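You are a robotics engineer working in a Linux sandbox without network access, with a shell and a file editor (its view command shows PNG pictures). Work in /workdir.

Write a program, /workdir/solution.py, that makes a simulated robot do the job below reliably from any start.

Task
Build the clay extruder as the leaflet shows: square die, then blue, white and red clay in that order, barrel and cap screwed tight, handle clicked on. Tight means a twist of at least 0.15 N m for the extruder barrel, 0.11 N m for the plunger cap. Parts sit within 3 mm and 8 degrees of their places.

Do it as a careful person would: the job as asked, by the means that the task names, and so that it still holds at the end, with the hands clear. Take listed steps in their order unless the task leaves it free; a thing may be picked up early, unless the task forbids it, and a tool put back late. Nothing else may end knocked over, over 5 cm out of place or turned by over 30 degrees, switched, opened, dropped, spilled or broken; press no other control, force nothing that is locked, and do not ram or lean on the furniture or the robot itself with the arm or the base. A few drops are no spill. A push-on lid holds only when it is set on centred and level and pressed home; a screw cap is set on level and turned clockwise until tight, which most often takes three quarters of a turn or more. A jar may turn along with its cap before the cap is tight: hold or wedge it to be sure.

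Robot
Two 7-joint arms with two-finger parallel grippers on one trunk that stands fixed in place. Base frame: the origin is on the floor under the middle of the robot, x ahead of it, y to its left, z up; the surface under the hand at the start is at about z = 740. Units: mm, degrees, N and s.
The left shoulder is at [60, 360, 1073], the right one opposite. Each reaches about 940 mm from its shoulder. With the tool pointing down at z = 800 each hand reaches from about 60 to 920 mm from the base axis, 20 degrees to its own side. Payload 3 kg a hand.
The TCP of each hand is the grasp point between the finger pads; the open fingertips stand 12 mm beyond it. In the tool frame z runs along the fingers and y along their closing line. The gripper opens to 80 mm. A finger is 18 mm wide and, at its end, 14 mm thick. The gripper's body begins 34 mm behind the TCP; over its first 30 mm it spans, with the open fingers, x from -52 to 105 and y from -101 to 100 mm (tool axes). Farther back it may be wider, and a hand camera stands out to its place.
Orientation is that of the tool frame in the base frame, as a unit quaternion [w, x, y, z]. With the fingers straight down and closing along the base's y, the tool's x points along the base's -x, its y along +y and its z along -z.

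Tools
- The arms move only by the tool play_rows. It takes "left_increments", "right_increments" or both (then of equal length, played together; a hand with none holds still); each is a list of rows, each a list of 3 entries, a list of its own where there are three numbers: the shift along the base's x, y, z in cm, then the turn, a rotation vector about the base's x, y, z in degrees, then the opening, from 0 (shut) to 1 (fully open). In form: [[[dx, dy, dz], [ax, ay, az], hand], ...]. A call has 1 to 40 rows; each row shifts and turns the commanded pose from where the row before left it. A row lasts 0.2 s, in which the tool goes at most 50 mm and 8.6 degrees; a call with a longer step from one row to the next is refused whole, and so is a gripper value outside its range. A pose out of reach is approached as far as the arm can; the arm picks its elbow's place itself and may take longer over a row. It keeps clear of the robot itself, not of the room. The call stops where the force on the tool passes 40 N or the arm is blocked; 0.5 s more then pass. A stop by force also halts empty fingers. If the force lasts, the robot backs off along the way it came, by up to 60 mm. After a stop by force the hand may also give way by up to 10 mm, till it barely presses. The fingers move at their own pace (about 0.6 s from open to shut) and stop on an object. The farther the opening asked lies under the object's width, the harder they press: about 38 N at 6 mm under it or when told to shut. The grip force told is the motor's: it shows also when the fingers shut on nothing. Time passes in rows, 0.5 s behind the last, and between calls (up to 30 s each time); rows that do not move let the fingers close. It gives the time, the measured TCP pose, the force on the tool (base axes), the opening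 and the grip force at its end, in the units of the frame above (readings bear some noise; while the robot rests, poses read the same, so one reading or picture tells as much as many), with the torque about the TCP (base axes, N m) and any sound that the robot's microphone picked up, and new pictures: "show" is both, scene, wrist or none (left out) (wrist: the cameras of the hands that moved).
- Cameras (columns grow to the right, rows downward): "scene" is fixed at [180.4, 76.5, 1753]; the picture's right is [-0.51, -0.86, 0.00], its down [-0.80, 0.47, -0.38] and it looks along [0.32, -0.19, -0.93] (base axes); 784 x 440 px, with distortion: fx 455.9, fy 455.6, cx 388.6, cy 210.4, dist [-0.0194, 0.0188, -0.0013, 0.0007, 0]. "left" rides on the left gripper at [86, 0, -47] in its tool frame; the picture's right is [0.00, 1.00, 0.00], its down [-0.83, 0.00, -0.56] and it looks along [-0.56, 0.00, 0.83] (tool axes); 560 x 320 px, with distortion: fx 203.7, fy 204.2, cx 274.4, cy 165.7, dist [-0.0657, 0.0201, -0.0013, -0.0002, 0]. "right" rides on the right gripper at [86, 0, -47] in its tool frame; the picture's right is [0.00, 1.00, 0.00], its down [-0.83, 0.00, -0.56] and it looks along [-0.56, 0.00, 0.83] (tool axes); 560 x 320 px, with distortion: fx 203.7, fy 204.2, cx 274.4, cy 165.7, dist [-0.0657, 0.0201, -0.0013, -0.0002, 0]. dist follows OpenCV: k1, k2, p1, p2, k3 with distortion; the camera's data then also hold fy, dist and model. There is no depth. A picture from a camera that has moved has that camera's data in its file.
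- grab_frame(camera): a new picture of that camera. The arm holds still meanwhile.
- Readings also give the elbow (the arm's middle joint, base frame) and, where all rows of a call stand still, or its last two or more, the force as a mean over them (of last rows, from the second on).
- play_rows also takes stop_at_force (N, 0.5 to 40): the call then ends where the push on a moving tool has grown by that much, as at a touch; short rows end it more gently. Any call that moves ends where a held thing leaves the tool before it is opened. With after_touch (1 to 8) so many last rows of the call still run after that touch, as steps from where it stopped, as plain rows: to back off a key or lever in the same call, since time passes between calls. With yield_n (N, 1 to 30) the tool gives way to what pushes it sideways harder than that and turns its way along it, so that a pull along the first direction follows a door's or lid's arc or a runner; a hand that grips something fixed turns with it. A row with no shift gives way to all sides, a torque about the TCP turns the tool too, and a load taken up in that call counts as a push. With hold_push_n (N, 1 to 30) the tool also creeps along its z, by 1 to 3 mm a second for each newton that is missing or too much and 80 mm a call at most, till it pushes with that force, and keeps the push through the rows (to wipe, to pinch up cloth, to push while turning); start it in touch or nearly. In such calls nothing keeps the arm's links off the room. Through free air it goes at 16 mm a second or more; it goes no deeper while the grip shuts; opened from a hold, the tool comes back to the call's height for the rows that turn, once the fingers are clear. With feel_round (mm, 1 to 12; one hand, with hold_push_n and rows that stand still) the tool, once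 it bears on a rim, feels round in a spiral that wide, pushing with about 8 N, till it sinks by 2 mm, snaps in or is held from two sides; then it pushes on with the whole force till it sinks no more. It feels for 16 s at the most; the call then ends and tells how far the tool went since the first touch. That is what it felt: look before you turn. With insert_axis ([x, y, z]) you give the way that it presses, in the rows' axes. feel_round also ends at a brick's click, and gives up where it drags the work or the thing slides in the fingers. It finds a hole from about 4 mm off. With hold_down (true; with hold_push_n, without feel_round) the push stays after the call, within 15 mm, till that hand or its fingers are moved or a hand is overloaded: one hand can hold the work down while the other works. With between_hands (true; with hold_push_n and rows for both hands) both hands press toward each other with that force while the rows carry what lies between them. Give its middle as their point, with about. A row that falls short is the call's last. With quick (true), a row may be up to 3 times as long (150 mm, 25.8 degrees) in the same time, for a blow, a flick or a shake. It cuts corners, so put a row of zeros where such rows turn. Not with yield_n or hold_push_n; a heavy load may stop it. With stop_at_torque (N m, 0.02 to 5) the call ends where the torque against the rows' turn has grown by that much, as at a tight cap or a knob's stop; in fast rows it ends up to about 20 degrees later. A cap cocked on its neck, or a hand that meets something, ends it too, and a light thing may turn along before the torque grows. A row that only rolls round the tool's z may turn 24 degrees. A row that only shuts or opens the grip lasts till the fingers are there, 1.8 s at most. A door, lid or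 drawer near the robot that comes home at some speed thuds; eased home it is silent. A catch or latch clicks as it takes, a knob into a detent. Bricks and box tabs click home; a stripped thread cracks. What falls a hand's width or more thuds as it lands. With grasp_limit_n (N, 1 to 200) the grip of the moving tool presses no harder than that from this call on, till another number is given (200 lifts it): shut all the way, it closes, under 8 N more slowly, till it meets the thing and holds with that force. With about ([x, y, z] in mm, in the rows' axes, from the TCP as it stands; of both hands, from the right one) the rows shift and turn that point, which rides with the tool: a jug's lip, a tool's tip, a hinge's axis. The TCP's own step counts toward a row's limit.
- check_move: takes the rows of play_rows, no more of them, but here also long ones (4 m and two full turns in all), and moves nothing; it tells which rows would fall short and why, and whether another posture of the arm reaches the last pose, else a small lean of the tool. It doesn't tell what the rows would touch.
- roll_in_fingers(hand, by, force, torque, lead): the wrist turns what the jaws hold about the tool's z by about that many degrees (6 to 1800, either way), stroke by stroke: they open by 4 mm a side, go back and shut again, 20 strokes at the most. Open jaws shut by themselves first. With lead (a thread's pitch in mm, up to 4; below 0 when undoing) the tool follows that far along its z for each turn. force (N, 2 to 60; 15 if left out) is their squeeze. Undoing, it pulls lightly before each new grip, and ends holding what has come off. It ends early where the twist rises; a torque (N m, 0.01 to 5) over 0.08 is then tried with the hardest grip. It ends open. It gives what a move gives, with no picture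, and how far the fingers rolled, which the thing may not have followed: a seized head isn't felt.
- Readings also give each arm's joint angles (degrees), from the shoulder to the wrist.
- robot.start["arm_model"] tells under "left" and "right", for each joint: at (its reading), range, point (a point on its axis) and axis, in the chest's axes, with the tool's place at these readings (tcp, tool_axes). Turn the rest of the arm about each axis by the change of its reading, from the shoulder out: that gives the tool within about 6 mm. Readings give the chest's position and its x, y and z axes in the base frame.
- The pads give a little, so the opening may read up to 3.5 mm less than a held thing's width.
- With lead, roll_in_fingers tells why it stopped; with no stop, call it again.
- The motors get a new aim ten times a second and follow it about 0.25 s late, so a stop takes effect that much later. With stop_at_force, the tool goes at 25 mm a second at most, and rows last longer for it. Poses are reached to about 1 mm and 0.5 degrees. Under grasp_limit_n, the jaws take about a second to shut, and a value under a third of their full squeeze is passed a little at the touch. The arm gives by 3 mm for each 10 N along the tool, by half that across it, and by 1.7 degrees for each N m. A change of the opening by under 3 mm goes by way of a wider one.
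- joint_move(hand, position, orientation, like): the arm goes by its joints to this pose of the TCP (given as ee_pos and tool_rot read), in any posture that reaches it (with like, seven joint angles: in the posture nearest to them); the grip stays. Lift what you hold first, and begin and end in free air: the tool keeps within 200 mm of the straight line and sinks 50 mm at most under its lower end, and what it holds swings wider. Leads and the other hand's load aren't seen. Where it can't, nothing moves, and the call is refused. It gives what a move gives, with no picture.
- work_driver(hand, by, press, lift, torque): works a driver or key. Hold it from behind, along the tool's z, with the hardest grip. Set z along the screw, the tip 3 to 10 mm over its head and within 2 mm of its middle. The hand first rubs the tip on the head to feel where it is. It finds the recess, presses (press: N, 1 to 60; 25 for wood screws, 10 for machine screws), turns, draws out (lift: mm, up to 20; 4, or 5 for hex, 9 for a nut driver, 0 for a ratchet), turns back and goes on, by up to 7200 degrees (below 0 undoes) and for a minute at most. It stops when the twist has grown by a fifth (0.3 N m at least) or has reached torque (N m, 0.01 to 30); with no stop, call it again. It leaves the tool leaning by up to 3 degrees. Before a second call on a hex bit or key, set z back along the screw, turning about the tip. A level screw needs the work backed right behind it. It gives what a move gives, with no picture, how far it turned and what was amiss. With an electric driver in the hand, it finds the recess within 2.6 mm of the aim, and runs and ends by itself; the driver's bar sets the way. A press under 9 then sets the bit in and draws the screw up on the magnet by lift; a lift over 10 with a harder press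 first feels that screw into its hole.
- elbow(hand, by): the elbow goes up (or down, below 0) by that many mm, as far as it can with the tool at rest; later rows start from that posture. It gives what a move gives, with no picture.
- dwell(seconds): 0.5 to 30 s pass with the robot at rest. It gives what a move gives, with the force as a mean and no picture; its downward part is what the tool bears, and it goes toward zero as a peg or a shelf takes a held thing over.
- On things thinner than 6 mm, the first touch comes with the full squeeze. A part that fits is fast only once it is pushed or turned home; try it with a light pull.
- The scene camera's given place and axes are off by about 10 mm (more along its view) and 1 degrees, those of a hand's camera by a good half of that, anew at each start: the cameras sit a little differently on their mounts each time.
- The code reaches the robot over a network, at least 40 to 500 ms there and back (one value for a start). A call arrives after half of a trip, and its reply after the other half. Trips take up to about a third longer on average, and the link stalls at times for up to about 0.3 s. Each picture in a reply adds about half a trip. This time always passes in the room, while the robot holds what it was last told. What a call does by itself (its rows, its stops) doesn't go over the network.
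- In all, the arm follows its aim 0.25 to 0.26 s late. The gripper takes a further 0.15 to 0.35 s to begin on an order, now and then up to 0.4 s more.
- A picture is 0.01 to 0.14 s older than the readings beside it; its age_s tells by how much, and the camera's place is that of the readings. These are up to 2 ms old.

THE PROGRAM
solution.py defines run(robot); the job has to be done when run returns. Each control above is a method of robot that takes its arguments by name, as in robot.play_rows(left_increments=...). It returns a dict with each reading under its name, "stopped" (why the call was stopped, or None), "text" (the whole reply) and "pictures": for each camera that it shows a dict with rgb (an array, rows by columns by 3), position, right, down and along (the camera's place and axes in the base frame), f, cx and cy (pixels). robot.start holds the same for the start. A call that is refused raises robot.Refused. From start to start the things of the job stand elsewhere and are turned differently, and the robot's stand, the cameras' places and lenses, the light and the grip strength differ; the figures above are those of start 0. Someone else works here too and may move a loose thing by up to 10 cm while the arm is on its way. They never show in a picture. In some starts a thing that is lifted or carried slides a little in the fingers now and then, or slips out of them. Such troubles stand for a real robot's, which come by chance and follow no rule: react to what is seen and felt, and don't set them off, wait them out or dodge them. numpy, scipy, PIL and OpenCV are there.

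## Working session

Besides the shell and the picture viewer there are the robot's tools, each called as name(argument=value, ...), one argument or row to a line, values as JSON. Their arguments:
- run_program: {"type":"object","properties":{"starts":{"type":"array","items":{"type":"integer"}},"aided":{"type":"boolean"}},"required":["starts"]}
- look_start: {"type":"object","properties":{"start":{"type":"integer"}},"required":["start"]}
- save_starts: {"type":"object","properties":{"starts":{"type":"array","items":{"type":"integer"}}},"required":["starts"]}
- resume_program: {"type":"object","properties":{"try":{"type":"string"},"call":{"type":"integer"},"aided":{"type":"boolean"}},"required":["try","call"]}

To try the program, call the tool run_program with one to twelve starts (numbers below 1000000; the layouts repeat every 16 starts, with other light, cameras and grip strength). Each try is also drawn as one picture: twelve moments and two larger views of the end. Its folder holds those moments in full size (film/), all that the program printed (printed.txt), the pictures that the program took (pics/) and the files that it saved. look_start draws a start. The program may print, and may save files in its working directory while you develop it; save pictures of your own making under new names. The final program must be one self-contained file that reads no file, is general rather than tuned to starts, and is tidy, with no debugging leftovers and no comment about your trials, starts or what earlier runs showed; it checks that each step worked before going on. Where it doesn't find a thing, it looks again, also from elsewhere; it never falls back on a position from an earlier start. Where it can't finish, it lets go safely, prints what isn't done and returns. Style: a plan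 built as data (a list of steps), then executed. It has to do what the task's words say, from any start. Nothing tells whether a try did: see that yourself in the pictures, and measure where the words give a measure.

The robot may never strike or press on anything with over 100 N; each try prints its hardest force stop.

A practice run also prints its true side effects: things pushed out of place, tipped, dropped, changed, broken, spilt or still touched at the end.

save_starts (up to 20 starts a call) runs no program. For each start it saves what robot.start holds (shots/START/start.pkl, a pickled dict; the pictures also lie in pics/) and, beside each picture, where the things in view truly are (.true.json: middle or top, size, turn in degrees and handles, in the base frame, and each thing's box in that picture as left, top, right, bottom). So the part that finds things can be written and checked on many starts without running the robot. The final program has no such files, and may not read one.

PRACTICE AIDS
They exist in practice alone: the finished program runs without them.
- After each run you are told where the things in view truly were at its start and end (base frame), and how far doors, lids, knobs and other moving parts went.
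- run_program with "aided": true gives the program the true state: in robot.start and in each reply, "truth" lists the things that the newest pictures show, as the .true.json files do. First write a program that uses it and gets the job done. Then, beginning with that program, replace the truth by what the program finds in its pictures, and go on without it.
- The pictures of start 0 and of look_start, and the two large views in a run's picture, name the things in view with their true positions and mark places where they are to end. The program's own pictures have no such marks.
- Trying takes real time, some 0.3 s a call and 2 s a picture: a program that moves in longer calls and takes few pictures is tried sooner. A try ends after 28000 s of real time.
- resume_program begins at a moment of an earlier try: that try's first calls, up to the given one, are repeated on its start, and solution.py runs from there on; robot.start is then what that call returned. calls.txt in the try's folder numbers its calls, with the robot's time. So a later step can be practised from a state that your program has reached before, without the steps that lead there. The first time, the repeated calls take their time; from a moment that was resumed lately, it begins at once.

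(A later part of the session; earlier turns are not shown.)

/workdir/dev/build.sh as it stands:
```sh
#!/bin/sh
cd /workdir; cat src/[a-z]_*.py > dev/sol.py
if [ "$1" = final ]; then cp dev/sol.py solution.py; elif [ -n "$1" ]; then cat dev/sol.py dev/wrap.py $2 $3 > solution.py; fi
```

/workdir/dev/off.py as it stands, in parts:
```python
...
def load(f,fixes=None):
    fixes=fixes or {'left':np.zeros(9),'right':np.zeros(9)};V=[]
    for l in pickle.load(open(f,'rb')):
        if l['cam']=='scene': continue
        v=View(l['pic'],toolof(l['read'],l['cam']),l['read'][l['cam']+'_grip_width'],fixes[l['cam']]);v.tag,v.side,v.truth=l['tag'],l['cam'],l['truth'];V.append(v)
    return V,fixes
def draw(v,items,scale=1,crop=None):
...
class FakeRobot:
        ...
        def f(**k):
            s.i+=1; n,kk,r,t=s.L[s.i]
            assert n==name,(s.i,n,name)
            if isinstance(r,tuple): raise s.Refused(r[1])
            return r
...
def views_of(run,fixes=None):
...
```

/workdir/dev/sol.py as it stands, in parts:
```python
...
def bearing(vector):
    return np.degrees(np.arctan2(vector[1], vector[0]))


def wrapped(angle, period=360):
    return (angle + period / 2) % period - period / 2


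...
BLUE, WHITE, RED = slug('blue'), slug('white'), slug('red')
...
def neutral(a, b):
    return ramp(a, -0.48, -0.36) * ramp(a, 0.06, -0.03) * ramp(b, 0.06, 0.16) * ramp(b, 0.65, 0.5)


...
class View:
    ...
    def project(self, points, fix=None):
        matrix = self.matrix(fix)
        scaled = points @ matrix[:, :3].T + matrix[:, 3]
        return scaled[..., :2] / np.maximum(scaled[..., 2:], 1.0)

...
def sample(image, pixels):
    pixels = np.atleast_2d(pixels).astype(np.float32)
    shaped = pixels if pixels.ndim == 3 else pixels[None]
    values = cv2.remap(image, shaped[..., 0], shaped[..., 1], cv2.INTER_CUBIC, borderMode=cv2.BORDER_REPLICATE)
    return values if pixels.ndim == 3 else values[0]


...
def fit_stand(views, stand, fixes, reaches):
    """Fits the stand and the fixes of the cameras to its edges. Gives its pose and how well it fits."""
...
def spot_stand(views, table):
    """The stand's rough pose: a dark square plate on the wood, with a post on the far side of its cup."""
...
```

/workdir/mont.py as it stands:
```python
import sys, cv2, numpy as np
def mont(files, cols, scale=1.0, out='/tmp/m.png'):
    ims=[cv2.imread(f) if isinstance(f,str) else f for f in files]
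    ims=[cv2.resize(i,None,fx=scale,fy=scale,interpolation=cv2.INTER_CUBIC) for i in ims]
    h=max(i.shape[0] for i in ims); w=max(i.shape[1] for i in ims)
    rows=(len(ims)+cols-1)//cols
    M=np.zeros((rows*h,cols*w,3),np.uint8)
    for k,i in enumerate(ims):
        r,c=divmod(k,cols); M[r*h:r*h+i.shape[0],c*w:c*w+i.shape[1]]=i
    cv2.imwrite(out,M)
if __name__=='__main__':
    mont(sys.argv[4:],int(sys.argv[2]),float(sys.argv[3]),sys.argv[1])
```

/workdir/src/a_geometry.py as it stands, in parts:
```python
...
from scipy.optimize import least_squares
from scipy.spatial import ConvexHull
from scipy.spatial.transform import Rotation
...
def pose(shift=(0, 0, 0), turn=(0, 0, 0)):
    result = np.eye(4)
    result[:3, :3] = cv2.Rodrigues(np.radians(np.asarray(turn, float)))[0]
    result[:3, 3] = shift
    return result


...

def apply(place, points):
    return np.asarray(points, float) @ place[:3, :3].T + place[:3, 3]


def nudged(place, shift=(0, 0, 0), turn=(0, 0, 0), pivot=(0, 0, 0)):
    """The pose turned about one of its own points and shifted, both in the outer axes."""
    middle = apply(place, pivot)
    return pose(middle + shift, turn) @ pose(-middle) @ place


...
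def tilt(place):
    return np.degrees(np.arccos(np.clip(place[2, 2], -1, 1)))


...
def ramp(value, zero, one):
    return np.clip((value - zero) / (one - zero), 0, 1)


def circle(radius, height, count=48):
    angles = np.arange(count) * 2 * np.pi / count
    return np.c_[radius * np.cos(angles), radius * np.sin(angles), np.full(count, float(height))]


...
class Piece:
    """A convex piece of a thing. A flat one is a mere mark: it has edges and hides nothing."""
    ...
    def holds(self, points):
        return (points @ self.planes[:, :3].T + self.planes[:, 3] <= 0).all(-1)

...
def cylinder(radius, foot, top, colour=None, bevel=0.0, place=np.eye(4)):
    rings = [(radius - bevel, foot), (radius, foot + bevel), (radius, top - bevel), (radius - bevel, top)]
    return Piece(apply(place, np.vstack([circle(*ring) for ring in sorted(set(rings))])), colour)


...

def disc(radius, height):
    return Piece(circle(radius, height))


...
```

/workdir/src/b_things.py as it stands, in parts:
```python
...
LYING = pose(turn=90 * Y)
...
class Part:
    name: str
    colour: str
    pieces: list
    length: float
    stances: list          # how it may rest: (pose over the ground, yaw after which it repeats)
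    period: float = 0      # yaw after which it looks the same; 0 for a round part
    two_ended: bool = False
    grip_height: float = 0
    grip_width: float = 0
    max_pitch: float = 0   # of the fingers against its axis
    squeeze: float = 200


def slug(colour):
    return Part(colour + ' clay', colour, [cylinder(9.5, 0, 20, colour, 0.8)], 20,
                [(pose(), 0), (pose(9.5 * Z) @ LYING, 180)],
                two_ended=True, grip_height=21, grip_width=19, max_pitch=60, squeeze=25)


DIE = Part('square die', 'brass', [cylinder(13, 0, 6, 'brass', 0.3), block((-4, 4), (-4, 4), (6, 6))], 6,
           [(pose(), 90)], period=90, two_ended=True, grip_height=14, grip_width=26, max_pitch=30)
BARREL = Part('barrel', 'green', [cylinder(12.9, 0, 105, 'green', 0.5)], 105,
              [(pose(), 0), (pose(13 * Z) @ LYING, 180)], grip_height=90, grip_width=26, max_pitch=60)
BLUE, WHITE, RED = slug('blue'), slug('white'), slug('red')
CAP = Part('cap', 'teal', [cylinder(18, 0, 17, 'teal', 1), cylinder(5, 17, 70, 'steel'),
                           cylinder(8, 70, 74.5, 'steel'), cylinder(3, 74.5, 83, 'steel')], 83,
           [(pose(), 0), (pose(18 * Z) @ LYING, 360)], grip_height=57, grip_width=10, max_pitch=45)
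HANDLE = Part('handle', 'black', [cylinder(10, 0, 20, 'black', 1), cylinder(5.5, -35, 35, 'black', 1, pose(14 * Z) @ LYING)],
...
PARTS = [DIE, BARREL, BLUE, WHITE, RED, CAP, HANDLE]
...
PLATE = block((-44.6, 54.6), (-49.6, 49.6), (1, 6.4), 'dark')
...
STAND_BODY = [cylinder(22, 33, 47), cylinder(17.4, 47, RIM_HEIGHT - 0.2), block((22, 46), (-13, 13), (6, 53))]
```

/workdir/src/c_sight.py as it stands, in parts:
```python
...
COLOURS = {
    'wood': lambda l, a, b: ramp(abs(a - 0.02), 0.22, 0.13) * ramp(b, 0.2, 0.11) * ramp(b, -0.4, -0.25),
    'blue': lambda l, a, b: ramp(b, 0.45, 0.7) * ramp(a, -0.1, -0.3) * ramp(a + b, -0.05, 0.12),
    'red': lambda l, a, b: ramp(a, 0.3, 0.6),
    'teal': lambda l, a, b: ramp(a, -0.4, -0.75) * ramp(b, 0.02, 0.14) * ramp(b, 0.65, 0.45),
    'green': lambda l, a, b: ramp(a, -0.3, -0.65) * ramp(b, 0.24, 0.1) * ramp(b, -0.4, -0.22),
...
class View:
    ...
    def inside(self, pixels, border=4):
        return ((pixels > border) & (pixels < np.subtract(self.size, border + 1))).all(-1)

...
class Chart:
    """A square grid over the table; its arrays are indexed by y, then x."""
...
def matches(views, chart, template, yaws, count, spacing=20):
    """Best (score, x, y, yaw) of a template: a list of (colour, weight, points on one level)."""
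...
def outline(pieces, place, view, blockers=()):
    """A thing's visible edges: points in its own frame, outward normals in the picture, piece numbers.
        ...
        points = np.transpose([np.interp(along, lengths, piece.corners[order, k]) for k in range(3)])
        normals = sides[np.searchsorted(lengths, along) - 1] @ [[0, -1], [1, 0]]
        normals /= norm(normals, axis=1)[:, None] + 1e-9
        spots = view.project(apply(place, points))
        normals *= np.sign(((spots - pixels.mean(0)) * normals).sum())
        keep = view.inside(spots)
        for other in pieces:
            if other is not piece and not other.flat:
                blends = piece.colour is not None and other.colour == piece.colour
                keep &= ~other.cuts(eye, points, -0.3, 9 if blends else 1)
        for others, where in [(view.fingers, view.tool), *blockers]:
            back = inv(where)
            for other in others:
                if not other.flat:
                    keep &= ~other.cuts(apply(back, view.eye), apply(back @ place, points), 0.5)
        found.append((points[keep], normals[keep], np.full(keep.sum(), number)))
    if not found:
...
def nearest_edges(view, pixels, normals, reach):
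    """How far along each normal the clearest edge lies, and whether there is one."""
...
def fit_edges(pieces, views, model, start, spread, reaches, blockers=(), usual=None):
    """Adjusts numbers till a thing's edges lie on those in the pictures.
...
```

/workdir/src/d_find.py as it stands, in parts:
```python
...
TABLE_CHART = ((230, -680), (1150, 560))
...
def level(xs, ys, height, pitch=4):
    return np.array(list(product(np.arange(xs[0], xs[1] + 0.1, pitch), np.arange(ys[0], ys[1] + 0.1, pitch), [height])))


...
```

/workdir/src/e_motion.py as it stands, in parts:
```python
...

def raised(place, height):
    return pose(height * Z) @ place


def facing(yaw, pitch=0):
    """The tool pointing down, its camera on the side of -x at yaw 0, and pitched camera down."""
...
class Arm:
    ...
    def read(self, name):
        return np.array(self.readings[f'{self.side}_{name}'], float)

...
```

```bash
cd /workdir; cd dev; cat > t5.py <<'E'
from off import *
L,V,fx=views_of('017_start17')
print([(v.n,v.tag) for v in V])
mont([v.rgb[...,::-1].astype('u1') for v in V if v.tag.startswith('part')][:12],3,1)
E
python t5.py; sed -n 1,200p ../runs/017_start17/out.txt | cut -c1-150 | sed -n 20,60p
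```

```text
[(3, 'survey'), (5, 'survey'), (7, 'survey'), (9, 'survey'), (11, 'survey'), (13, 'survey'), (16, 'survey'), (18, 'survey'), (20, 'survey'), (22, 'stand'), (24, 'stand'), (26, 'stand'), (28, 'stand'), (30, 'stand'), (33, 'stand'), (35, 'stand'), (37, 'stand'), (39, 'stand'), (41, 'stand'), (44, 'part 571 251 761'), (46, 'part 571 251 761'), (49, 'part 553 -64 753'), (51, 'part 553 -64 753'), (53, 'part 717 -77 750'), (55, 'part 717 -77 750'), (57, 'part 641 -130 750'), (59, 'part 641 -130 750'), (62, 'part 653 166 802'), (66, 'part 653 166 802'), (68, 'part 569 69 781'), (70, 'part 569 69 781'), (73, 'part 677 -283 750'), (75, 'part 677 -283 750')]
[20] PIC left []
[21] 27s join l 0 {'hand': 'left', 'position': [581.0361928481833, -46.27984729888695, 918.1755134529662], 'orientation': [np.float64(0.0), np.float64
[22] PIC left []
[23] 30s join l 0 {'hand': 'left', 'position': [622.0402662766253, -35.90351317709731, 908.6160663976311], 'orientation': [np.float64(-0.1454160423901
[24] PIC left []
[25] 32s join l 0 {'hand': 'left', 'position': [602.8430607376883, 0.08503536687707935, 916.0254090120796], 'orientation': [np.float64(0.0), np.float6
[26] PIC left []
[27] 35s join l 0 {'hand': 'left', 'position': [604.1013681409786, -31.31317750907177, 926.5793015752606], 'orientation': [np.float64(-0.0497657572364
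[28] PIC left []
[29] 38s join l 0 {'hand': 'left', 'position': [623.5003305041544, -32.27483954405318, 890.6901006041503], 'orientation': [np.float64(0.0), np.float64
[30] PIC left []
[31] 43s join l 0 {'hand': 'left', 'position': [430.0, 349.22328, 1080.0], 'orientation': [np.float64(0.0), np.float64(0.0), np.float64(1.0), np.float
[32] 48s join r 0 {'hand': 'right', 'position': [627.1683363723218, -27.796120051239104, 904.6169703607918], 'orientation': [np.float64(0.0), np.float
[33] PIC right []
[34] 52s join r 0 {'hand': 'right', 'position': [574.118606446178, -0.5048962588294934, 919.7027107233021], 'orientation': [np.float64(0.1096021246532
[35] PIC right []
[36] 54s join r 0 {'hand': 'right', 'position': [587.5831519695176, -102.69541359320239, 917.543684018906], 'orientation': [np.float64(0.1028790903761
[37] PIC right []
[38] 58s join r 0 {'hand': 'right', 'position': [619.878472105051, -23.23479214143929, 909.6877096561232], 'orientation': [np.float64(-0.1463768349640
[39] PIC right []
[40] 61s join r 0 {'hand': 'right', 'position': [594.9642855158152, -10.765401706009719, 908.1534948849817], 'orientation': [np.float64(0.0), np.float
[41] PIC right []
[42] 65s join r 0 {'hand': 'right', 'position': [430.0, -349.17672, 1080.0], 'orientation': [np.float64(0.0), np.float64(0.0), np.float64(1.0), np.flo
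[43] 67s join l 0 {'hand': 'left', 'position': [548.1993039304318, 267.215568701773, 881.9445904210702], 'orientation': [np.float64(0.0), np.float64(0
[44] PIC left []
[45] 70s join l 0 {'hand': 'left', 'position': [577.2797891262034, 257.4085965679231, 884.8139915367369], 'orientation': [np.float64(-0.12800670495666
[46] PIC left []
[47] 72s join l 0 {'hand': 'left', 'position': [430.0, 349.22328, 1080.0], 'orientation': [np.float64(0.0), np.float64(0.0), np.float64(1.0), np.float
[48] 76s join r 0 {'hand': 'right', 'position': [554.7316091332484, -60.33419118604951, 837.2238602987063], 'orientation': [np.float64(0.0), np.float6
[49] PIC right []
[50] 79s join r 0 {'hand': 'right', 'position': [549.690573829381, -61.65813688017234, 837.2238602987063], 'orientation': [np.float64(0.0), np.float64
[51] PIC right []
[52] 81s join r 0 {'hand': 'right', 'position': [717.3733998686472, -72.9630213043811, 834.2238602987063], 'orientation': [np.float64(0.0), np.float64
[53] PIC right []
[54] 84s join r 0 {'hand': 'right', 'position': [704.6222215880563, -90.51104246348459, 859.0368602987064], 'orientation': [np.float64(0.0), np.float6
[55] PIC right []
[56] 88s join r 0 {'hand': 'right', 'position': [642.7316091332484, -126.33419118604951, 834.2238602987063], 'orientation': [np.float64(0.0), np.float
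[57] PIC right []
[58] 91s join r 0 {'hand': 'right', 'position': [637.690573829381, -127.65813688017235, 834.2238602987063], 'orientation': [np.float64(0.0), np.float6
[59] PIC right []
[60] 94s join r 0 {'hand': 'right', 'position': [430.0, -349.17672, 1080.0], 'orientation': [np.float64(0.0), np.float64(0.0), np.float64(1.0), np.flo
```

View /tmp/m.png

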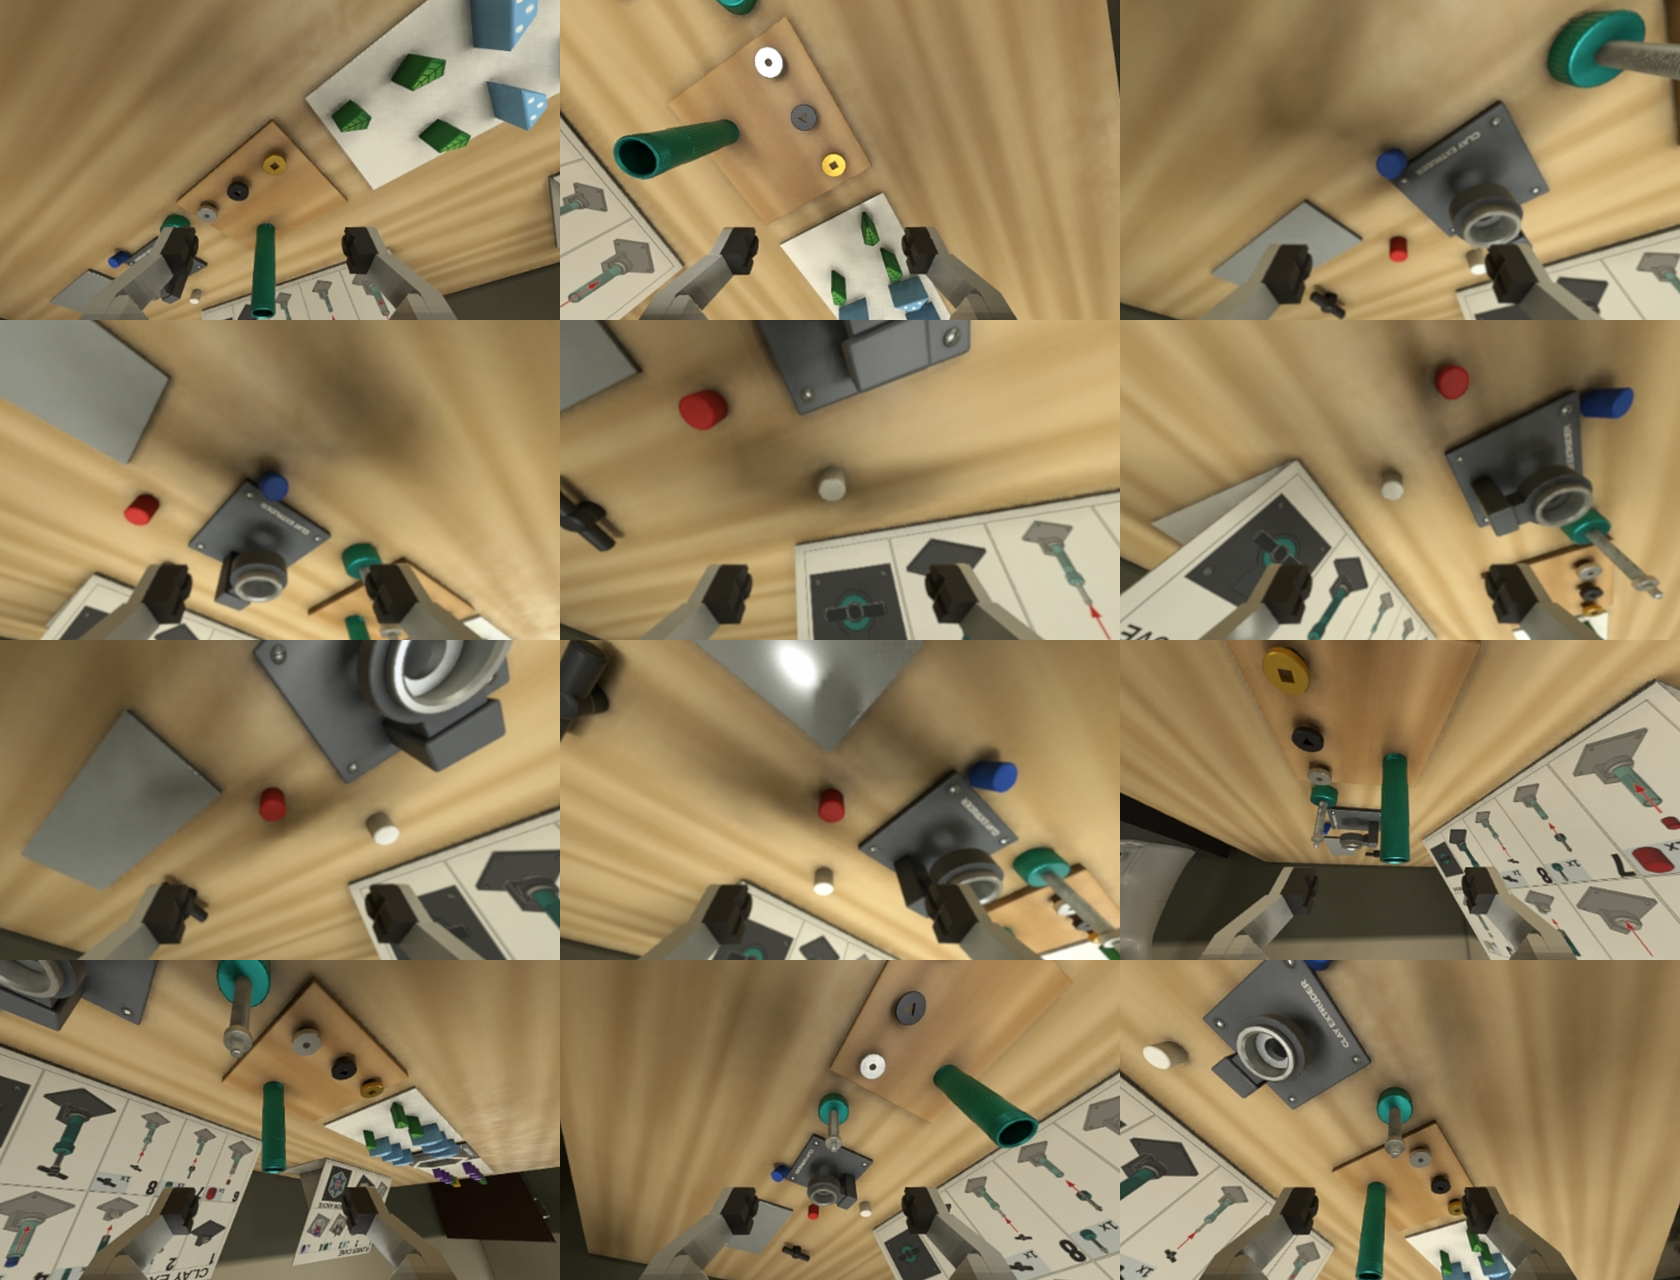

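```bash
cd /workdir/dev; cat > prep.py <<'E'
# calibrate each data run once, cache fixes + stand
from off import *
import glob,os
RUNS=['013_start7','015_start10']+[os.path.basename(p) for p in sorted(glob.glob('/workdir/runs/01[67]_*'))]
def calibrate(run):
    L,V,fx=views_of(run)
    S=V[:9];C=[v for v in V if v.tag=='stand'];fixes=[fx['right'],fx['left']]
    st,score=spot_stand(S,740.)
    st,_=fit_stand(S,st,fixes,(5,4,3,2))
    for k in range(1,len(C)+1): st,_=fit_stand(S+C[:k],st,fixes,(6,3))
    st,fit=fit_stand(S+C,st,fixes,(3,2,1.5,1.5))
    return st,fx,fit
def data(run):
    st,fx,fit=pickle.load(open('/tmp/cal.pkl','rb'))[run]
    L,V,fx=views_of(run,fx)
    return L,V,st
if __name__=='__main__':
    out={}
    for r in RUNS:
        out[r]=calibrate(r);print(r,out[r][0][:3,3].round(1),round(bearing(out[r][0][:,0]),1),round(out[r][2],2),[f[6:].round(1) for f in out[r][1].values()])
    pickle.dump(out,open('/tmp/cal.pkl','wb'))
E
time python prep.py
cat > t5.py <<'E'
from prep import *
ims=[]
for r in RUNS:
    L,V,st=data(r)
    for v in V:
        if v.tag.startswith('part'):
            c=np.array(v.tag.split()[1:],float)
            px=v.project(c)
            t=sample(v.tones,px)[0]
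            if c[2]<760 and neutral(t[1],t[2])>.3 and t[0]>-.6:
                ims.append(cv2.resize(cv2.getRectSubPix(v.rgb[...,::-1].astype('u1'),(70,70),tuple(px)),None,fx=3,fy=3,interpolation=cv2.INTER_CUBIC))
mont(ims,8,1)
E
python t5.py
```

```text
013_start7 [ 760.5 -130.2  740.1] 0.0 0.99 [array([-0.3,  0.1, -0.6]), array([-0.3, -0.3, -0.3])]
015_start10 [559.7 -79.7 740. ] 0.1 0.98 [array([-0.5,  0.2, -0.4]), array([ 0.3,  0.6, -1. ])]
016_start17 [609.5 -30.2 740.3] 0.0 0.94 [array([-0.2,  0. , -1.1]), array([-0.1, -0.5, -1.3])]
016_start18 [710.  -30.  740.2] -0.0 0.97 [array([-0.3, -0.2, -0.7]), array([-0.7, -0.9, -0.7])]
016_start19 [609.8 -30.2 740.6] 0.1 0.98 [array([-0.5,  0. , -0.8]), array([ 0.4, -0.5, -1.3])]
016_start22 [659.7 -29.7 740.3] 0.0 0.98 [array([-0. ,  0. , -0.6]), array([-0. ,  0.2, -0.9])]
016_start25 [560.1 -80.1 740.5] -0.0 0.99 [array([ 0. , -0.1, -0.6]), array([-0.1, -0.3, -0.8])]
016_start27 [ 660.1 -128.8  740.3] 0.1 0.99 [array([-0.8, -0.5, -0.6]), array([-0.5,  0.3, -1.1])]
016_start28 [560.3 -79.9 740.3] 0.0 0.99 [array([-0.2, -0. , -0.6]), array([-0.2, -0.3, -0.7])]
016_start31 [560.1 -79.8 740.3] 0.0 0.99 [array([ 0.1,  0.2, -0.3]), array([ 0.2, -0. , -0.7])]
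017_start17 [609.5 -30.2 740.4] -0.0 0.95 [array([-0.4, -0.2, -1.2]), array([-0.5, -0.7, -1.6])]
017_start19 [609.8 -30.2 740.2] 0.1 0.96 [array([-0.6, -0.1, -0.7]), array([-0.2,  0.1, -1.4])]
017_start23 [ 760.3 -130.4  740.4] 0.0 0.99 [array([-0.2, -0.6, -0.9]), array([-0.2, -0.5, -0.3])]
017_start25 [560.1 -80.  740.2] 0.0 0.99 [array([-0.7, -0.1, -0.6]), array([-0.3, -0.4, -0.6])]
real	0m56.400s
user	1m42.668s
sys	0m0.912s
```

View /tmp/m.png

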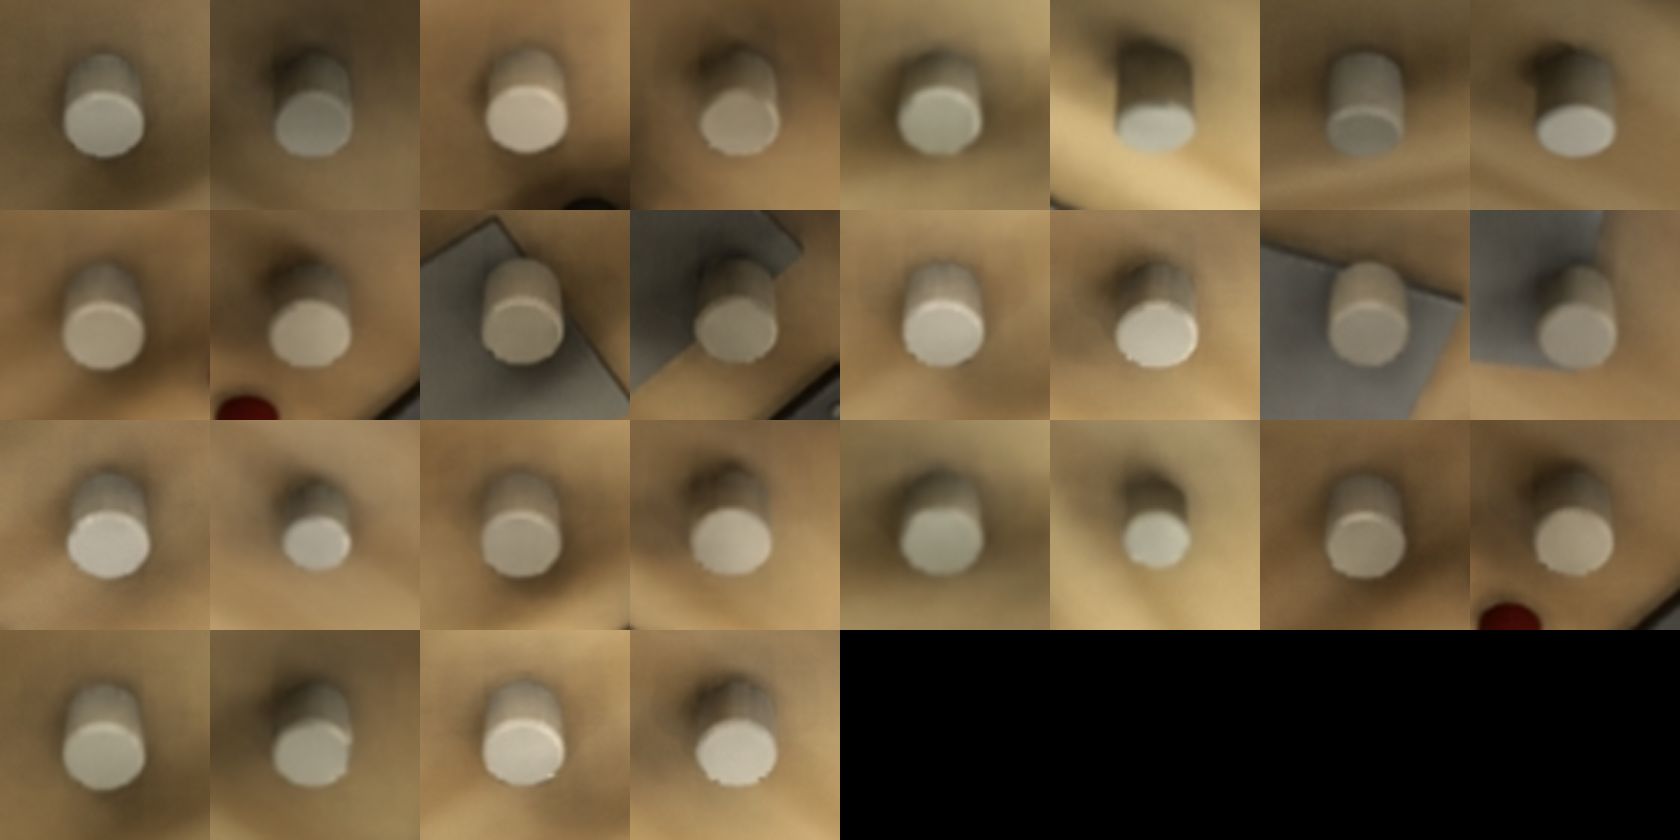

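```bash
cd /workdir; cat >> src/d_find.py <<'E'

def part_template(part, place):
    """Level slices through a part: its colours within, and the lack of them all round."""
    corners = apply(place, part.corners)
    low, high, template = corners[:, 2].min(), corners[:, 2].max(), []
    reach = norm(corners[:, :2], axis=1).max() + 10
    for height in np.arange(low + min(12, 0.7 * (high - low)), high, 28):
        points = level((-reach, reach), (-reach, reach), height, 2)
        for colour in {piece.colour for piece in part.solid}:
            within = np.any([p.holds(apply(inv(place), points)) for p in part.solid if p.colour == colour], 0)
            if within.sum() > 4:
                gap = cKDTree(points[within]).query(points)[0]
                template += [(colour, 1, points[within]), (colour, -1, points[(gap > 5) & (gap < 10)])]
    return [(colour, 2 * weight / len(template), points) for colour, weight, points in template]


def spot_part(part, views, chart, table, count):
    """Poses in which the part may be resting, going by its colours."""
    found = []
    for stance, period in part.stances:
        stance = raised(stance, table)
        yaws = np.arange(0, period, 10) if period else [0]
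        found += [(score, pose((x, y, 0), yaw * Z) @ stance)
                  for score, x, y, yaw in matches(views, chart, part_template(part, stance), yaws, count)]
    best = max(score for score, _ in found)
    return [place for score, place in found if score > max(0.4 * best, 0.08)]


def nearest_views(views, point, count):
    showing = [view for view in views if view.inside(pixel := view.project(point), 12) and sample(view.free, pixel) > 0.9]
    return sorted(showing, key=lambda view: norm(view.eye - point))[:count]


def fit_part(part, views, place, spread, reaches, blockers=()):
    """The part's pose after a fit of its shift and its turn, and how well it then agrees with the views."""
    def model(numbers, view):
        return nudged(place, numbers[:3], numbers[3:], part.middle), view.fix
    numbers, fits = fit_edges(part.pieces, views, model, np.zeros(6), np.array(spread), reaches, blockers)
    place = nudged(place, numbers[:3], numbers[3:], part.middle)
    return place, agreement(part, views, place, blockers)


def agreement(part, views, place, blockers=()):
    """From 0 to 1, how well the part's edges and colours show at that pose; None if it would be hidden."""
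    edges, colours = [], []
    for view in views:
        points, normals, numbers = outline(part.pieces, place, view, blockers)
        if len(points) < 10:
            continue
        pixels = view.project(apply(place, points))
        offset, weight = nearest_edges(view, pixels, normals, 2)
        edges.append(np.mean(weight * ramp(abs(offset), 1.1, 0.5)))
        tones = sample(view.tones, pixels - 2 * normals).T
        colours.append(np.mean([COLOURS[p.colour](*tones[:, numbers == k]).mean()
                                for k, p in enumerate(part.pieces) if p.colour and (numbers == k).any()] or [0]))
    return (np.mean(edges), np.mean(colours)) if edges else None
E
python - <<'E'
import re
p='/workdir/src/b_things.py';s=open(p).read()
s=s.replace("""    squeeze: float = 200

""","""    squeeze: float = 200

    @property
    def solid(self):
        return [piece for piece in self.pieces if not piece.flat]

    @property
    def corners(self):
        return np.vstack([piece.corners for piece in self.solid])

    @property
    def middle(self):
        return self.length / 2 * Z

""")
s=s.replace("""[cylinder(9.5, 0, 20, colour, 0.8)], 20,
                [(pose(), 0), (pose(9.5 * Z) @ LYING, 180)],""","""[cylinder(9.5, 0, 20, colour, 0.8), disc(9, 0, colour), disc(9, 20, colour)], 20,
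                [(pose(), 0), (pose((-10, 0, 9.5)) @ LYING, 180)],""")
s=s.replace("[(pose(), 90)], period=90","[(pose(18 * Z), 0), (pose(), 0)], period=90")
s=s.replace("[(pose(), 0), (pose(13 * Z) @ LYING, 180)]","[(pose(10 * Z), 0), (pose((-52, 0, 13)) @ LYING, 180)]")
s=s.replace("(pose(18 * Z) @ LYING, 360)","(pose((-10, 0, 19), 99 * Y), 360)")
open(p,'w').write(s)
p='/workdir/src/a_geometry.py';s=open(p).read()
s=s.replace("""def disc(radius, height):
    return Piece(circle(radius, height))""","""def disc(radius, height, colour=None):
    return Piece(circle(radius, height), colour)""")
s=s.replace("import ConvexHull","import ConvexHull, cKDTree")
s=s.replace('''def apply(place''','''def raised(place, height):
    return pose(height * Z) @ place


def apply(place''')
open(p,'w').write(s)
p='/workdir/src/e_motion.py';s=open(p).read()
s=s.replace('''def raised(place, height):
    return pose(height * Z) @ place


''','')
open(p,'w').write(s)
p='/workdir/src/c_sight.py';s=open(p).read()
s=s.replace("blends = piece.colour is not None and other.colour == piece.colour","blends = not piece.flat and piece.colour is not None and other.colour == piece.colour")
open(p,'w').write(s)
E
dev/build.sh; cd dev; cat > t6.py <<'E'
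from prep import *
import sys
NAMES={'square die':'square die','barrel':'extruder barrel','cap':'plunger cap','handle':'tee handle'}
def truths(V,part):
    n=NAMES.get(part.name,'clay slug')
    return list({(tuple(t['centre']),t['yaw'],t['tilt']) for v in V for t in v.truth if t['name']==n})
if __name__=='__main__':
  for r in RUNS[int(sys.argv[1]):int(sys.argv[2])]:
    L,V,st=data(r);W=[v for v in V if not v.tag.startswith('part')]
    print(r);bl=[([PLATE]+STAND_BODY,st)]
    for part in PARTS:
        t0=time.time();c=spot_part(part,W,Chart(*TABLE_CHART,2),740.,4);t1=time.time();T=truths(W,part);o=[]
        for p in c:
            vs=nearest_views(W,apply(p,part.middle),6)
            q,a=fit_part(part,vs,p,[5,5,5,3,3,10],(4,2.5,1.5),bl)
            m=apply(q,part.middle);e=min([m-t[0] for t in T],key=norm)
            if a: o.append((a[0]*a[1],'%s%s e%.2f c%.2f'%('L' if tilt(q)>45 else 'S',e.round(1) if norm(e)<9 else m.round(),*a)))
        print('  %-10s %.1f %.1f'%(part.name,t1-t0,time.time()-t1),' | '.join(x[1] for x in sorted(o)[::-1][:3]))
E
export OMP_NUM_THREADS=1 OPENBLAS_NUM_THREADS=1; (python t6.py 0 3 > /tmp/a.txt 2>&1 &  python t6.py 4 7 > /tmp/b.txt 2>&1; wait); cat /tmp/a.txt /tmp/b.txt
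```

```text
013_start7
  square die 0.3 0.3 S[ 0.5 -1.1 -0.3] e0.75 c0.97 | S[766. 171. 743.] e0.35 c0.47 | S[358. 490. 739.] e0.16 c0.23
  barrel     0.8 0.5 S[-0.3 -1.7  0.1] e0.81 c0.65 | L[858.  89. 757.] e0.26 c0.48 | L[823. 104. 757.] e0.27 c0.44
  blue clay  0.3 0.3 S[ 0.3 -0.  -0.7] e0.86 c0.91 | L[ 0.2 -0.2 -0.7] e0.42 c0.52
  white clay 0.4 0.6 S[-0.   0.9 -0.8] e0.80 c0.70 | L[964. 497. 754.] e0.42 c0.88 | S[697. 472. 751.] e0.37 c0.99
  red clay   0.3 0.3 S[ 0.6  0.5 -0.8] e0.80 c0.98 | L[ 2.  -1.3 -2.1] e0.59 c0.87
  cap        1.3 1.0 S[-0.1 -0.7  0.4] e0.75 c0.83 | L[761. 478. 754.] e0.43 c0.69 | S[1153.  -42.  775.] e0.34 c0.73
  handle     0.3 0.2 S[ 1.4 -0.9 -1. ] e0.81 c0.87 | S[986. 516. 756.] e0.44 c0.63 | S[1130. -650.  748.] e0.11 c0.98
015_start10
  square die 0.2 0.2 S[-0.4 -0.3 -1.7] e0.62 c0.76 | S[574. 213. 747.] e0.43 c0.60
  barrel     0.7 0.5 S[-1.2 -0.3 -0.3] e0.79 c0.64 | L[643. 118. 754.] e0.26 c0.39 | L[601. 127. 759.] e0.21 c0.34
  blue clay  0.3 0.2 S[ 1.6  0.5 -4.1] e0.79 c0.87 | L[ 1.4  0.2 -4.1] e0.59 c0.66
  white clay 0.4 0.7 S[ 0.   1.4 -1.6] e0.85 c0.69 | L[1141. -110.  751.] e0.49 c0.84 | L[ 1.   1.8 -1.7] e0.49 c0.65
  red clay   0.4 0.3 S[-0.4  1.3 -1.2] e0.85 c0.99 | L[ 0.9  0.3 -3.2] e0.40 c0.60
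  cap        1.4 1.0 S[-0.6  1.1  0.9] e0.74 c0.71 | S[1143. -568.  784.] e0.28 c0.75 | S[1148. -294.  782.] e0.25 c0.70
  handle     0.3 0.2 S[ 0.2  0.8 -2.2] e0.79 c0.69 | S[776. 518. 750.] e0.43 c0.55 | S[ 237. -620.  751.] e0.06 c0.98
016_start17
  square die 0.3 0.3 S[ 0.5 -0.9 -0.9] e0.83 c0.80 | S[573. 268. 744.] e0.47 c0.67
  barrel     0.9 0.7 S[-0.1 -1.6 -0.1] e0.84 c0.53 | S[653. 166. 813.] e0.57 c0.45 | L[672. 203. 755.] e0.22 c0.40
  blue clay  0.4 0.3 S[-0.2  0.2 -1.4] e0.86 c0.96 | L[-0.1 -0.4 -2.3] e0.50 c0.71
  white clay 0.4 0.9 S[-1.1 -0.1 -0.8] e0.87 c0.58 | L[549. 552. 748.] e0.41 c0.96 | S[548. 544. 752.] e0.39 c0.91
  red clay   0.4 0.3 S[ 0.   0.5 -0.1] e0.81 c0.99 | L[ 0.5 -0.1 -1.3] e0.36 c0.55
  cap        1.3 1.0 S[-0.5 -1.1 -0.1] e0.71 c0.81 | S[1.115e+03 1.000e+00 7.970e+02] e0.32 c0.65 | S[254. 549. 777.] e0.33 c0.50
  handle     0.3 0.2 S[ 0.3 -0.4 -1.2] e0.70 c0.62 | S[1140. -645.  750.] e0.02 c1.00 | S[ 264. -672.  750.] e0.00 c1.00
016_start19
  square die 0.3 0.2 S[-0.3 -0.2 -1.1] e0.75 c0.91 | S[521. 251. 744.] e0.35 c0.55
  barrel     0.8 0.5 S[-0.5 -1.6 -0. ] e0.88 c0.62 | L[581. 187. 755.] e0.29 c0.50 | L[608. 191. 753.] e0.25 c0.48
  blue clay  0.3 0.2 L[-0.7 -0.2 -0.8] e0.86 c0.81 | S[ 0.2 -0.  -2.6] e0.47 c0.90
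  white clay 0.4 0.7 S[ 0.1 -0.2 -0.6] e0.87 c0.61 | L[548. 546. 748.] e0.48 c0.97 | S[548. 546. 748.] e0.44 c0.90
  red clay   0.3 0.2 S[-0.3  0.  -0.1] e0.87 c1.00 | L[ 0.1 -0.4 -1. ] e0.40 c0.61
  cap        1.3 0.8 S[ 0.6 -0.5  0.7] e0.73 c0.82 | L[678. 497. 751.] e0.36 c0.55 | S[546. 544. 787.] e0.26 c0.59
  handle     0.3 0.2 S[ 0.2  0.5 -0.5] e0.82 c0.74 | S[269. 522. 752.] e0.26 c0.67 | S[1138. -644.  750.] e0.01 c1.00
016_start22
  square die 0.2 0.2 S[ 0.1 -1.5  0.1] e0.80 c0.93 | S[645. 198. 745.] e0.35 c0.67
  barrel     0.8 0.6 S[-0.5 -1.  -0.7] e0.84 c0.59 | L[760. 153. 757.] e0.29 c0.45 | L[780. 113. 754.] e0.19 c0.32
  blue clay  0.4 0.3 S[ 0.   0.1 -0.7] e0.87 c0.77 | L[ 0.3  0.4 -0.1] e0.48 c0.54
  white clay 0.4 0.8 L[598. 553. 749.] e0.36 c0.99 | S[596. 547. 751.] e0.37 c0.88 | L[865. 552. 750.] e0.28 c0.89
  red clay   0.3 0.2 S[ 0.5  0.5 -2.8] e0.88 c0.99 | L[ 0.7  0.8 -1.8] e0.59 c0.83
  cap        1.2 0.9 S[0.  0.3 0.3] e0.73 c0.86 | S[1142.  386.  777.] e0.25 c0.71 | S[ 235. -287.  778.] e0.24 c0.67
  handle     0.3 0.3 S[-0.9  0.4 -1.1] e0.83 c0.77 | S[1107.  428.  751.] e0.36 c0.68 | S[ 761. -152.  752.] e0.23 c0.46
016_start25
  square die 0.2 0.2 S[ 0.9 -1.1 -0.8] e0.81 c0.81 | S[539. 217. 747.] e0.50 c0.61
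  barrel     0.8 0.5 S[ 0.4 -1.  -0.4] e0.94 c0.63 | L[641. 143. 755.] e0.27 c0.35 | L[622. 153. 756.] e0.25 c0.36
  blue clay  0.4 0.3 S[-0.6  1.1  0.3] e0.70 c0.85 | L[ 0.6 -0.5 -1.1] e0.47 c0.64
  white clay 0.4 0.8 S[-0.9  0.9  0.1] e0.90 c0.62 | L[768. 558. 745.] e0.33 c0.77 | L[529.  93. 758.] e0.49 c0.51
  red clay   0.3 0.3 L[ 0.2  0.9 -2.4] e0.52 c0.76 | S[ 0.2  2.7 -0.7] e0.56 c0.68
  cap        1.3 0.9 S[0.6 0.8 0.8] e0.73 c0.82 | L[ 538. -228.  749.] e0.28 c0.76 | L[ 369. -270.  753.] e0.26 c0.49
  handle     0.3 0.2 S[ 0.1  0.2 -1.4] e0.86 c0.73 | S[774. 513. 757.] e0.37 c0.62 | S[ 264. -672.  750.] e0.00 c1.00
```

```bash
cd /workdir/dev; cat > t7.py <<'E'
from t6 import *
import collections
E=collections.defaultdict(list);ims=collections.defaultdict(list)
for r in RUNS:
    L,V,st=data(r);bl=[([PLATE]+STAND_BODY,st)]
    for tag in dict.fromkeys(v.tag for v in V if v.tag.startswith('part')):
        vs=[v for v in V if v.tag==tag];c=np.array(tag.split()[1:],float)
        ts=[t for t in vs[-1].truth if norm(t['centre']-c)<.5]
        if not ts or not any(norm(t['centre']-c)<.5 for t in vs[0].truth): continue
        t=ts[0];part={v:k for k,v in NAMES.items()}.get(t['name'])
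        if part: part=[p for p in PARTS if p.name==part][0]
        else:
            tn=sample(vs[0].tones,vs[0].project(c))[0];part=BLUE if tn[2]>.55 else RED if tn[1]>.4 else WHITE
        best=None
        for s in ([pose(c,t['yaw']*Z)@pose(-part.middle)] if t['tilt']<40 else [pose(c,y*Z)@LYING@pose(-part.middle) for y in range(0,180,20)]):
            s=nudged(s,np.random.randn(3))
            q,a=fit_part(part,vs,s,[5,5,5,10,10,10] if t['tilt']>5 else [5,5,5,.1,.1,10],(4,2.5,1.5,1.5),bl)
            if best is None or a[0]>best[1][0]: best=q,a
        q,a=best;e=apply(q,part.middle)-c
        E[part.name].append([*e,*a,wrapped(bearing(q[:,0])-t['yaw'])])
        if t['tilt']>5 or norm(e)>1.5 or a[0]<.7: print(r,part.name,e.round(1),np.round(a,2),round(tilt(q)),t['tilt'])
        ims[part.name]+=[draw(v,[(part.pieces,q)],3 if part.length>50 else 5,400 if part.length>50 else 280) for v in vs]
for k,e in E.items(): print('%-11s'%k,len(e),np.mean(e,0).round(2),np.std(e,0).round(2),np.min(e,0)[3:5].round(2))
pickle.dump(ims,open('/tmp/ims.pkl','wb'))
mont(ims['square die'][:6]+ims['handle'][:6]+ims['white clay'][10:16]+ims['red clay'][10:16],6,1)
E
python t7.py
```

```text
013_start7 white clay [ 0.3 -0.3 -0.8] [0.67 0.7 ] 0 0
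013_start7 handle [ 1.2 -1.1 -1.1] [0.77 0.84] 0 0
015_start10 square die [-0.6  0.5 -0.4] [0.52 1.  ] 0 0
015_start10 blue clay [-0.9  0.3 -1.7] [0.85 0.9 ] 0 0
015_start10 white clay [-0.6  0.9 -1.3] [0.7  0.65] 0 0
015_start10 red clay [-0.8  0.7 -1.4] [0.82 1.  ] 0 0
015_start10 handle [ 0.3  1.1 -2.7] [0.8  0.76] 0 0
016_start17 blue clay [-0.3 -0.1 -1.5] [0.85 0.78] 22 23
016_start17 white clay [-0.9 -0.8 -0.9] [0.75 0.47] 0 0
016_start17 handle [ 0.4 -1.2 -1.6] [0.71 0.78] 0 0
016_start18 square die [ 0.8  0.5 -1.4] [0.67 1.  ] 0 0
016_start18 white clay [-0.1 -0.1 -0.3] [0.61 0.64] 0 0
016_start19 blue clay [ 0.  -0.7 -1.2] [0.86 0.87] 92 90
016_start19 white clay [ 0.7 -0.8 -1.2] [0.74 0.66] 0 0
016_start19 handle [ 0.5 -0.4 -1.6] [0.8  0.83] 0 0
016_start22 square die [ 0.3  0.5 -0.6] [0.52 1.  ] 0 0
016_start22 cap [-0.4 -0.3 -0.1] [0.67 0.69] 0 0
016_start22 handle [-0.3 -1.1 -1.6] [0.73 0.68] 0 0
016_start25 square die [ 0.3 -0.2 -0. ] [0.55 1.  ] 0 0
016_start25 red clay [-0.1  0.3 -0.1] [0.82 1.  ] 93 90
016_start27 square die [ 0.   1.  -0.7] [0.58 1.  ] 0 0
016_start27 red clay [-0.2  1.3 -0.8] [0.78 1.  ] 0 0
016_start27 handle [ 0.7  1.6 -2.2] [0.73 0.85] 0 0
016_start28 square die [ 0.1  0.4 -0.5] [0.52 1.  ] 0 0
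016_start28 cap [ 1.7 -0.9  0.1] [0.74 0.74] 0 0
016_start31 square die [ 0.1  0.5 -0.7] [0.56 1.  ] 0 0
016_start31 white clay [-0.1 -0.9 -1.4] [0.65 0.54] 0 0
016_start31 handle [ 1.1 -0.  -2.1] [0.8  0.79] 0 0
017_start17 square die [0.3 0.1 0.2] [0.54 0.98] 0 0
017_start17 blue clay [-0.3 -0.3 -1.2] [0.83 0.8 ] 23 23
017_start17 handle [ 0.4 -1.3 -0.5] [0.69 0.76] 0 0
017_start19 square die [ 0.3 -0.6 -0.7] [0.61 1.  ] 0 0
017_start19 blue clay [-0.3 -0.2 -0.9] [0.79 0.73] 88 90
017_start19 white clay [ 0.2 -0.4 -1. ] [0.6  0.66] 0 0
017_start23 square die [ 0.4  0.  -0.3] [0.46 1.  ] 0 0
017_start23 red clay [ 0.7 -1.3 -0.4] [0.83 1.  ] 0 0
017_start23 handle [ 0.9 -1.4 -0.7] [0.77 0.86] 0 0
017_start25 square die [ 0.4 -0.3 -0.6] [0.6 1. ] 0 0
017_start25 red clay [-0.1  0.2 -0.7] [0.85 1.  ] 88 90
blue clay   14 [ -0.06  -0.16  -0.88   0.8    0.84 -31.68] [5.000e-01 4.600e-01 5.200e-01 4.000e-02 9.000e-02 5.779e+01] [0.71 0.59]
white clay  14 [-0.21 -0.13 -0.83  0.71  0.63 -0.08] [ 0.52  0.6   0.37  0.06  0.08 11.28] [0.6  0.46]
red clay    14 [-0.05 -0.14 -0.62  0.8   1.   -8.05] [ 0.38  0.63  0.35  0.03  0.   19.18] [0.76 1.  ]
barrel      13 [ 0.1  -0.08 -0.38  0.97  0.61 -2.36] [0.35 0.41 0.32 0.03 0.14 9.75] [0.91 0.42]
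cap         14 [ 0.29 -0.41  0.4   0.74  0.72  0.73] [0.74 0.39 0.41 0.04 0.06 1.93] [0.67 0.62]
handle      12 [ 0.51 -0.2  -1.4   0.76  0.79  0.03] [0.5  0.98 0.66 0.04 0.06 0.2 ] [0.69 0.68]
square die  11 [ 0.22  0.22 -0.52  0.56  1.    1.79] [0.32 0.45 0.4  0.06 0.01 2.99] [0.46 0.98]
```

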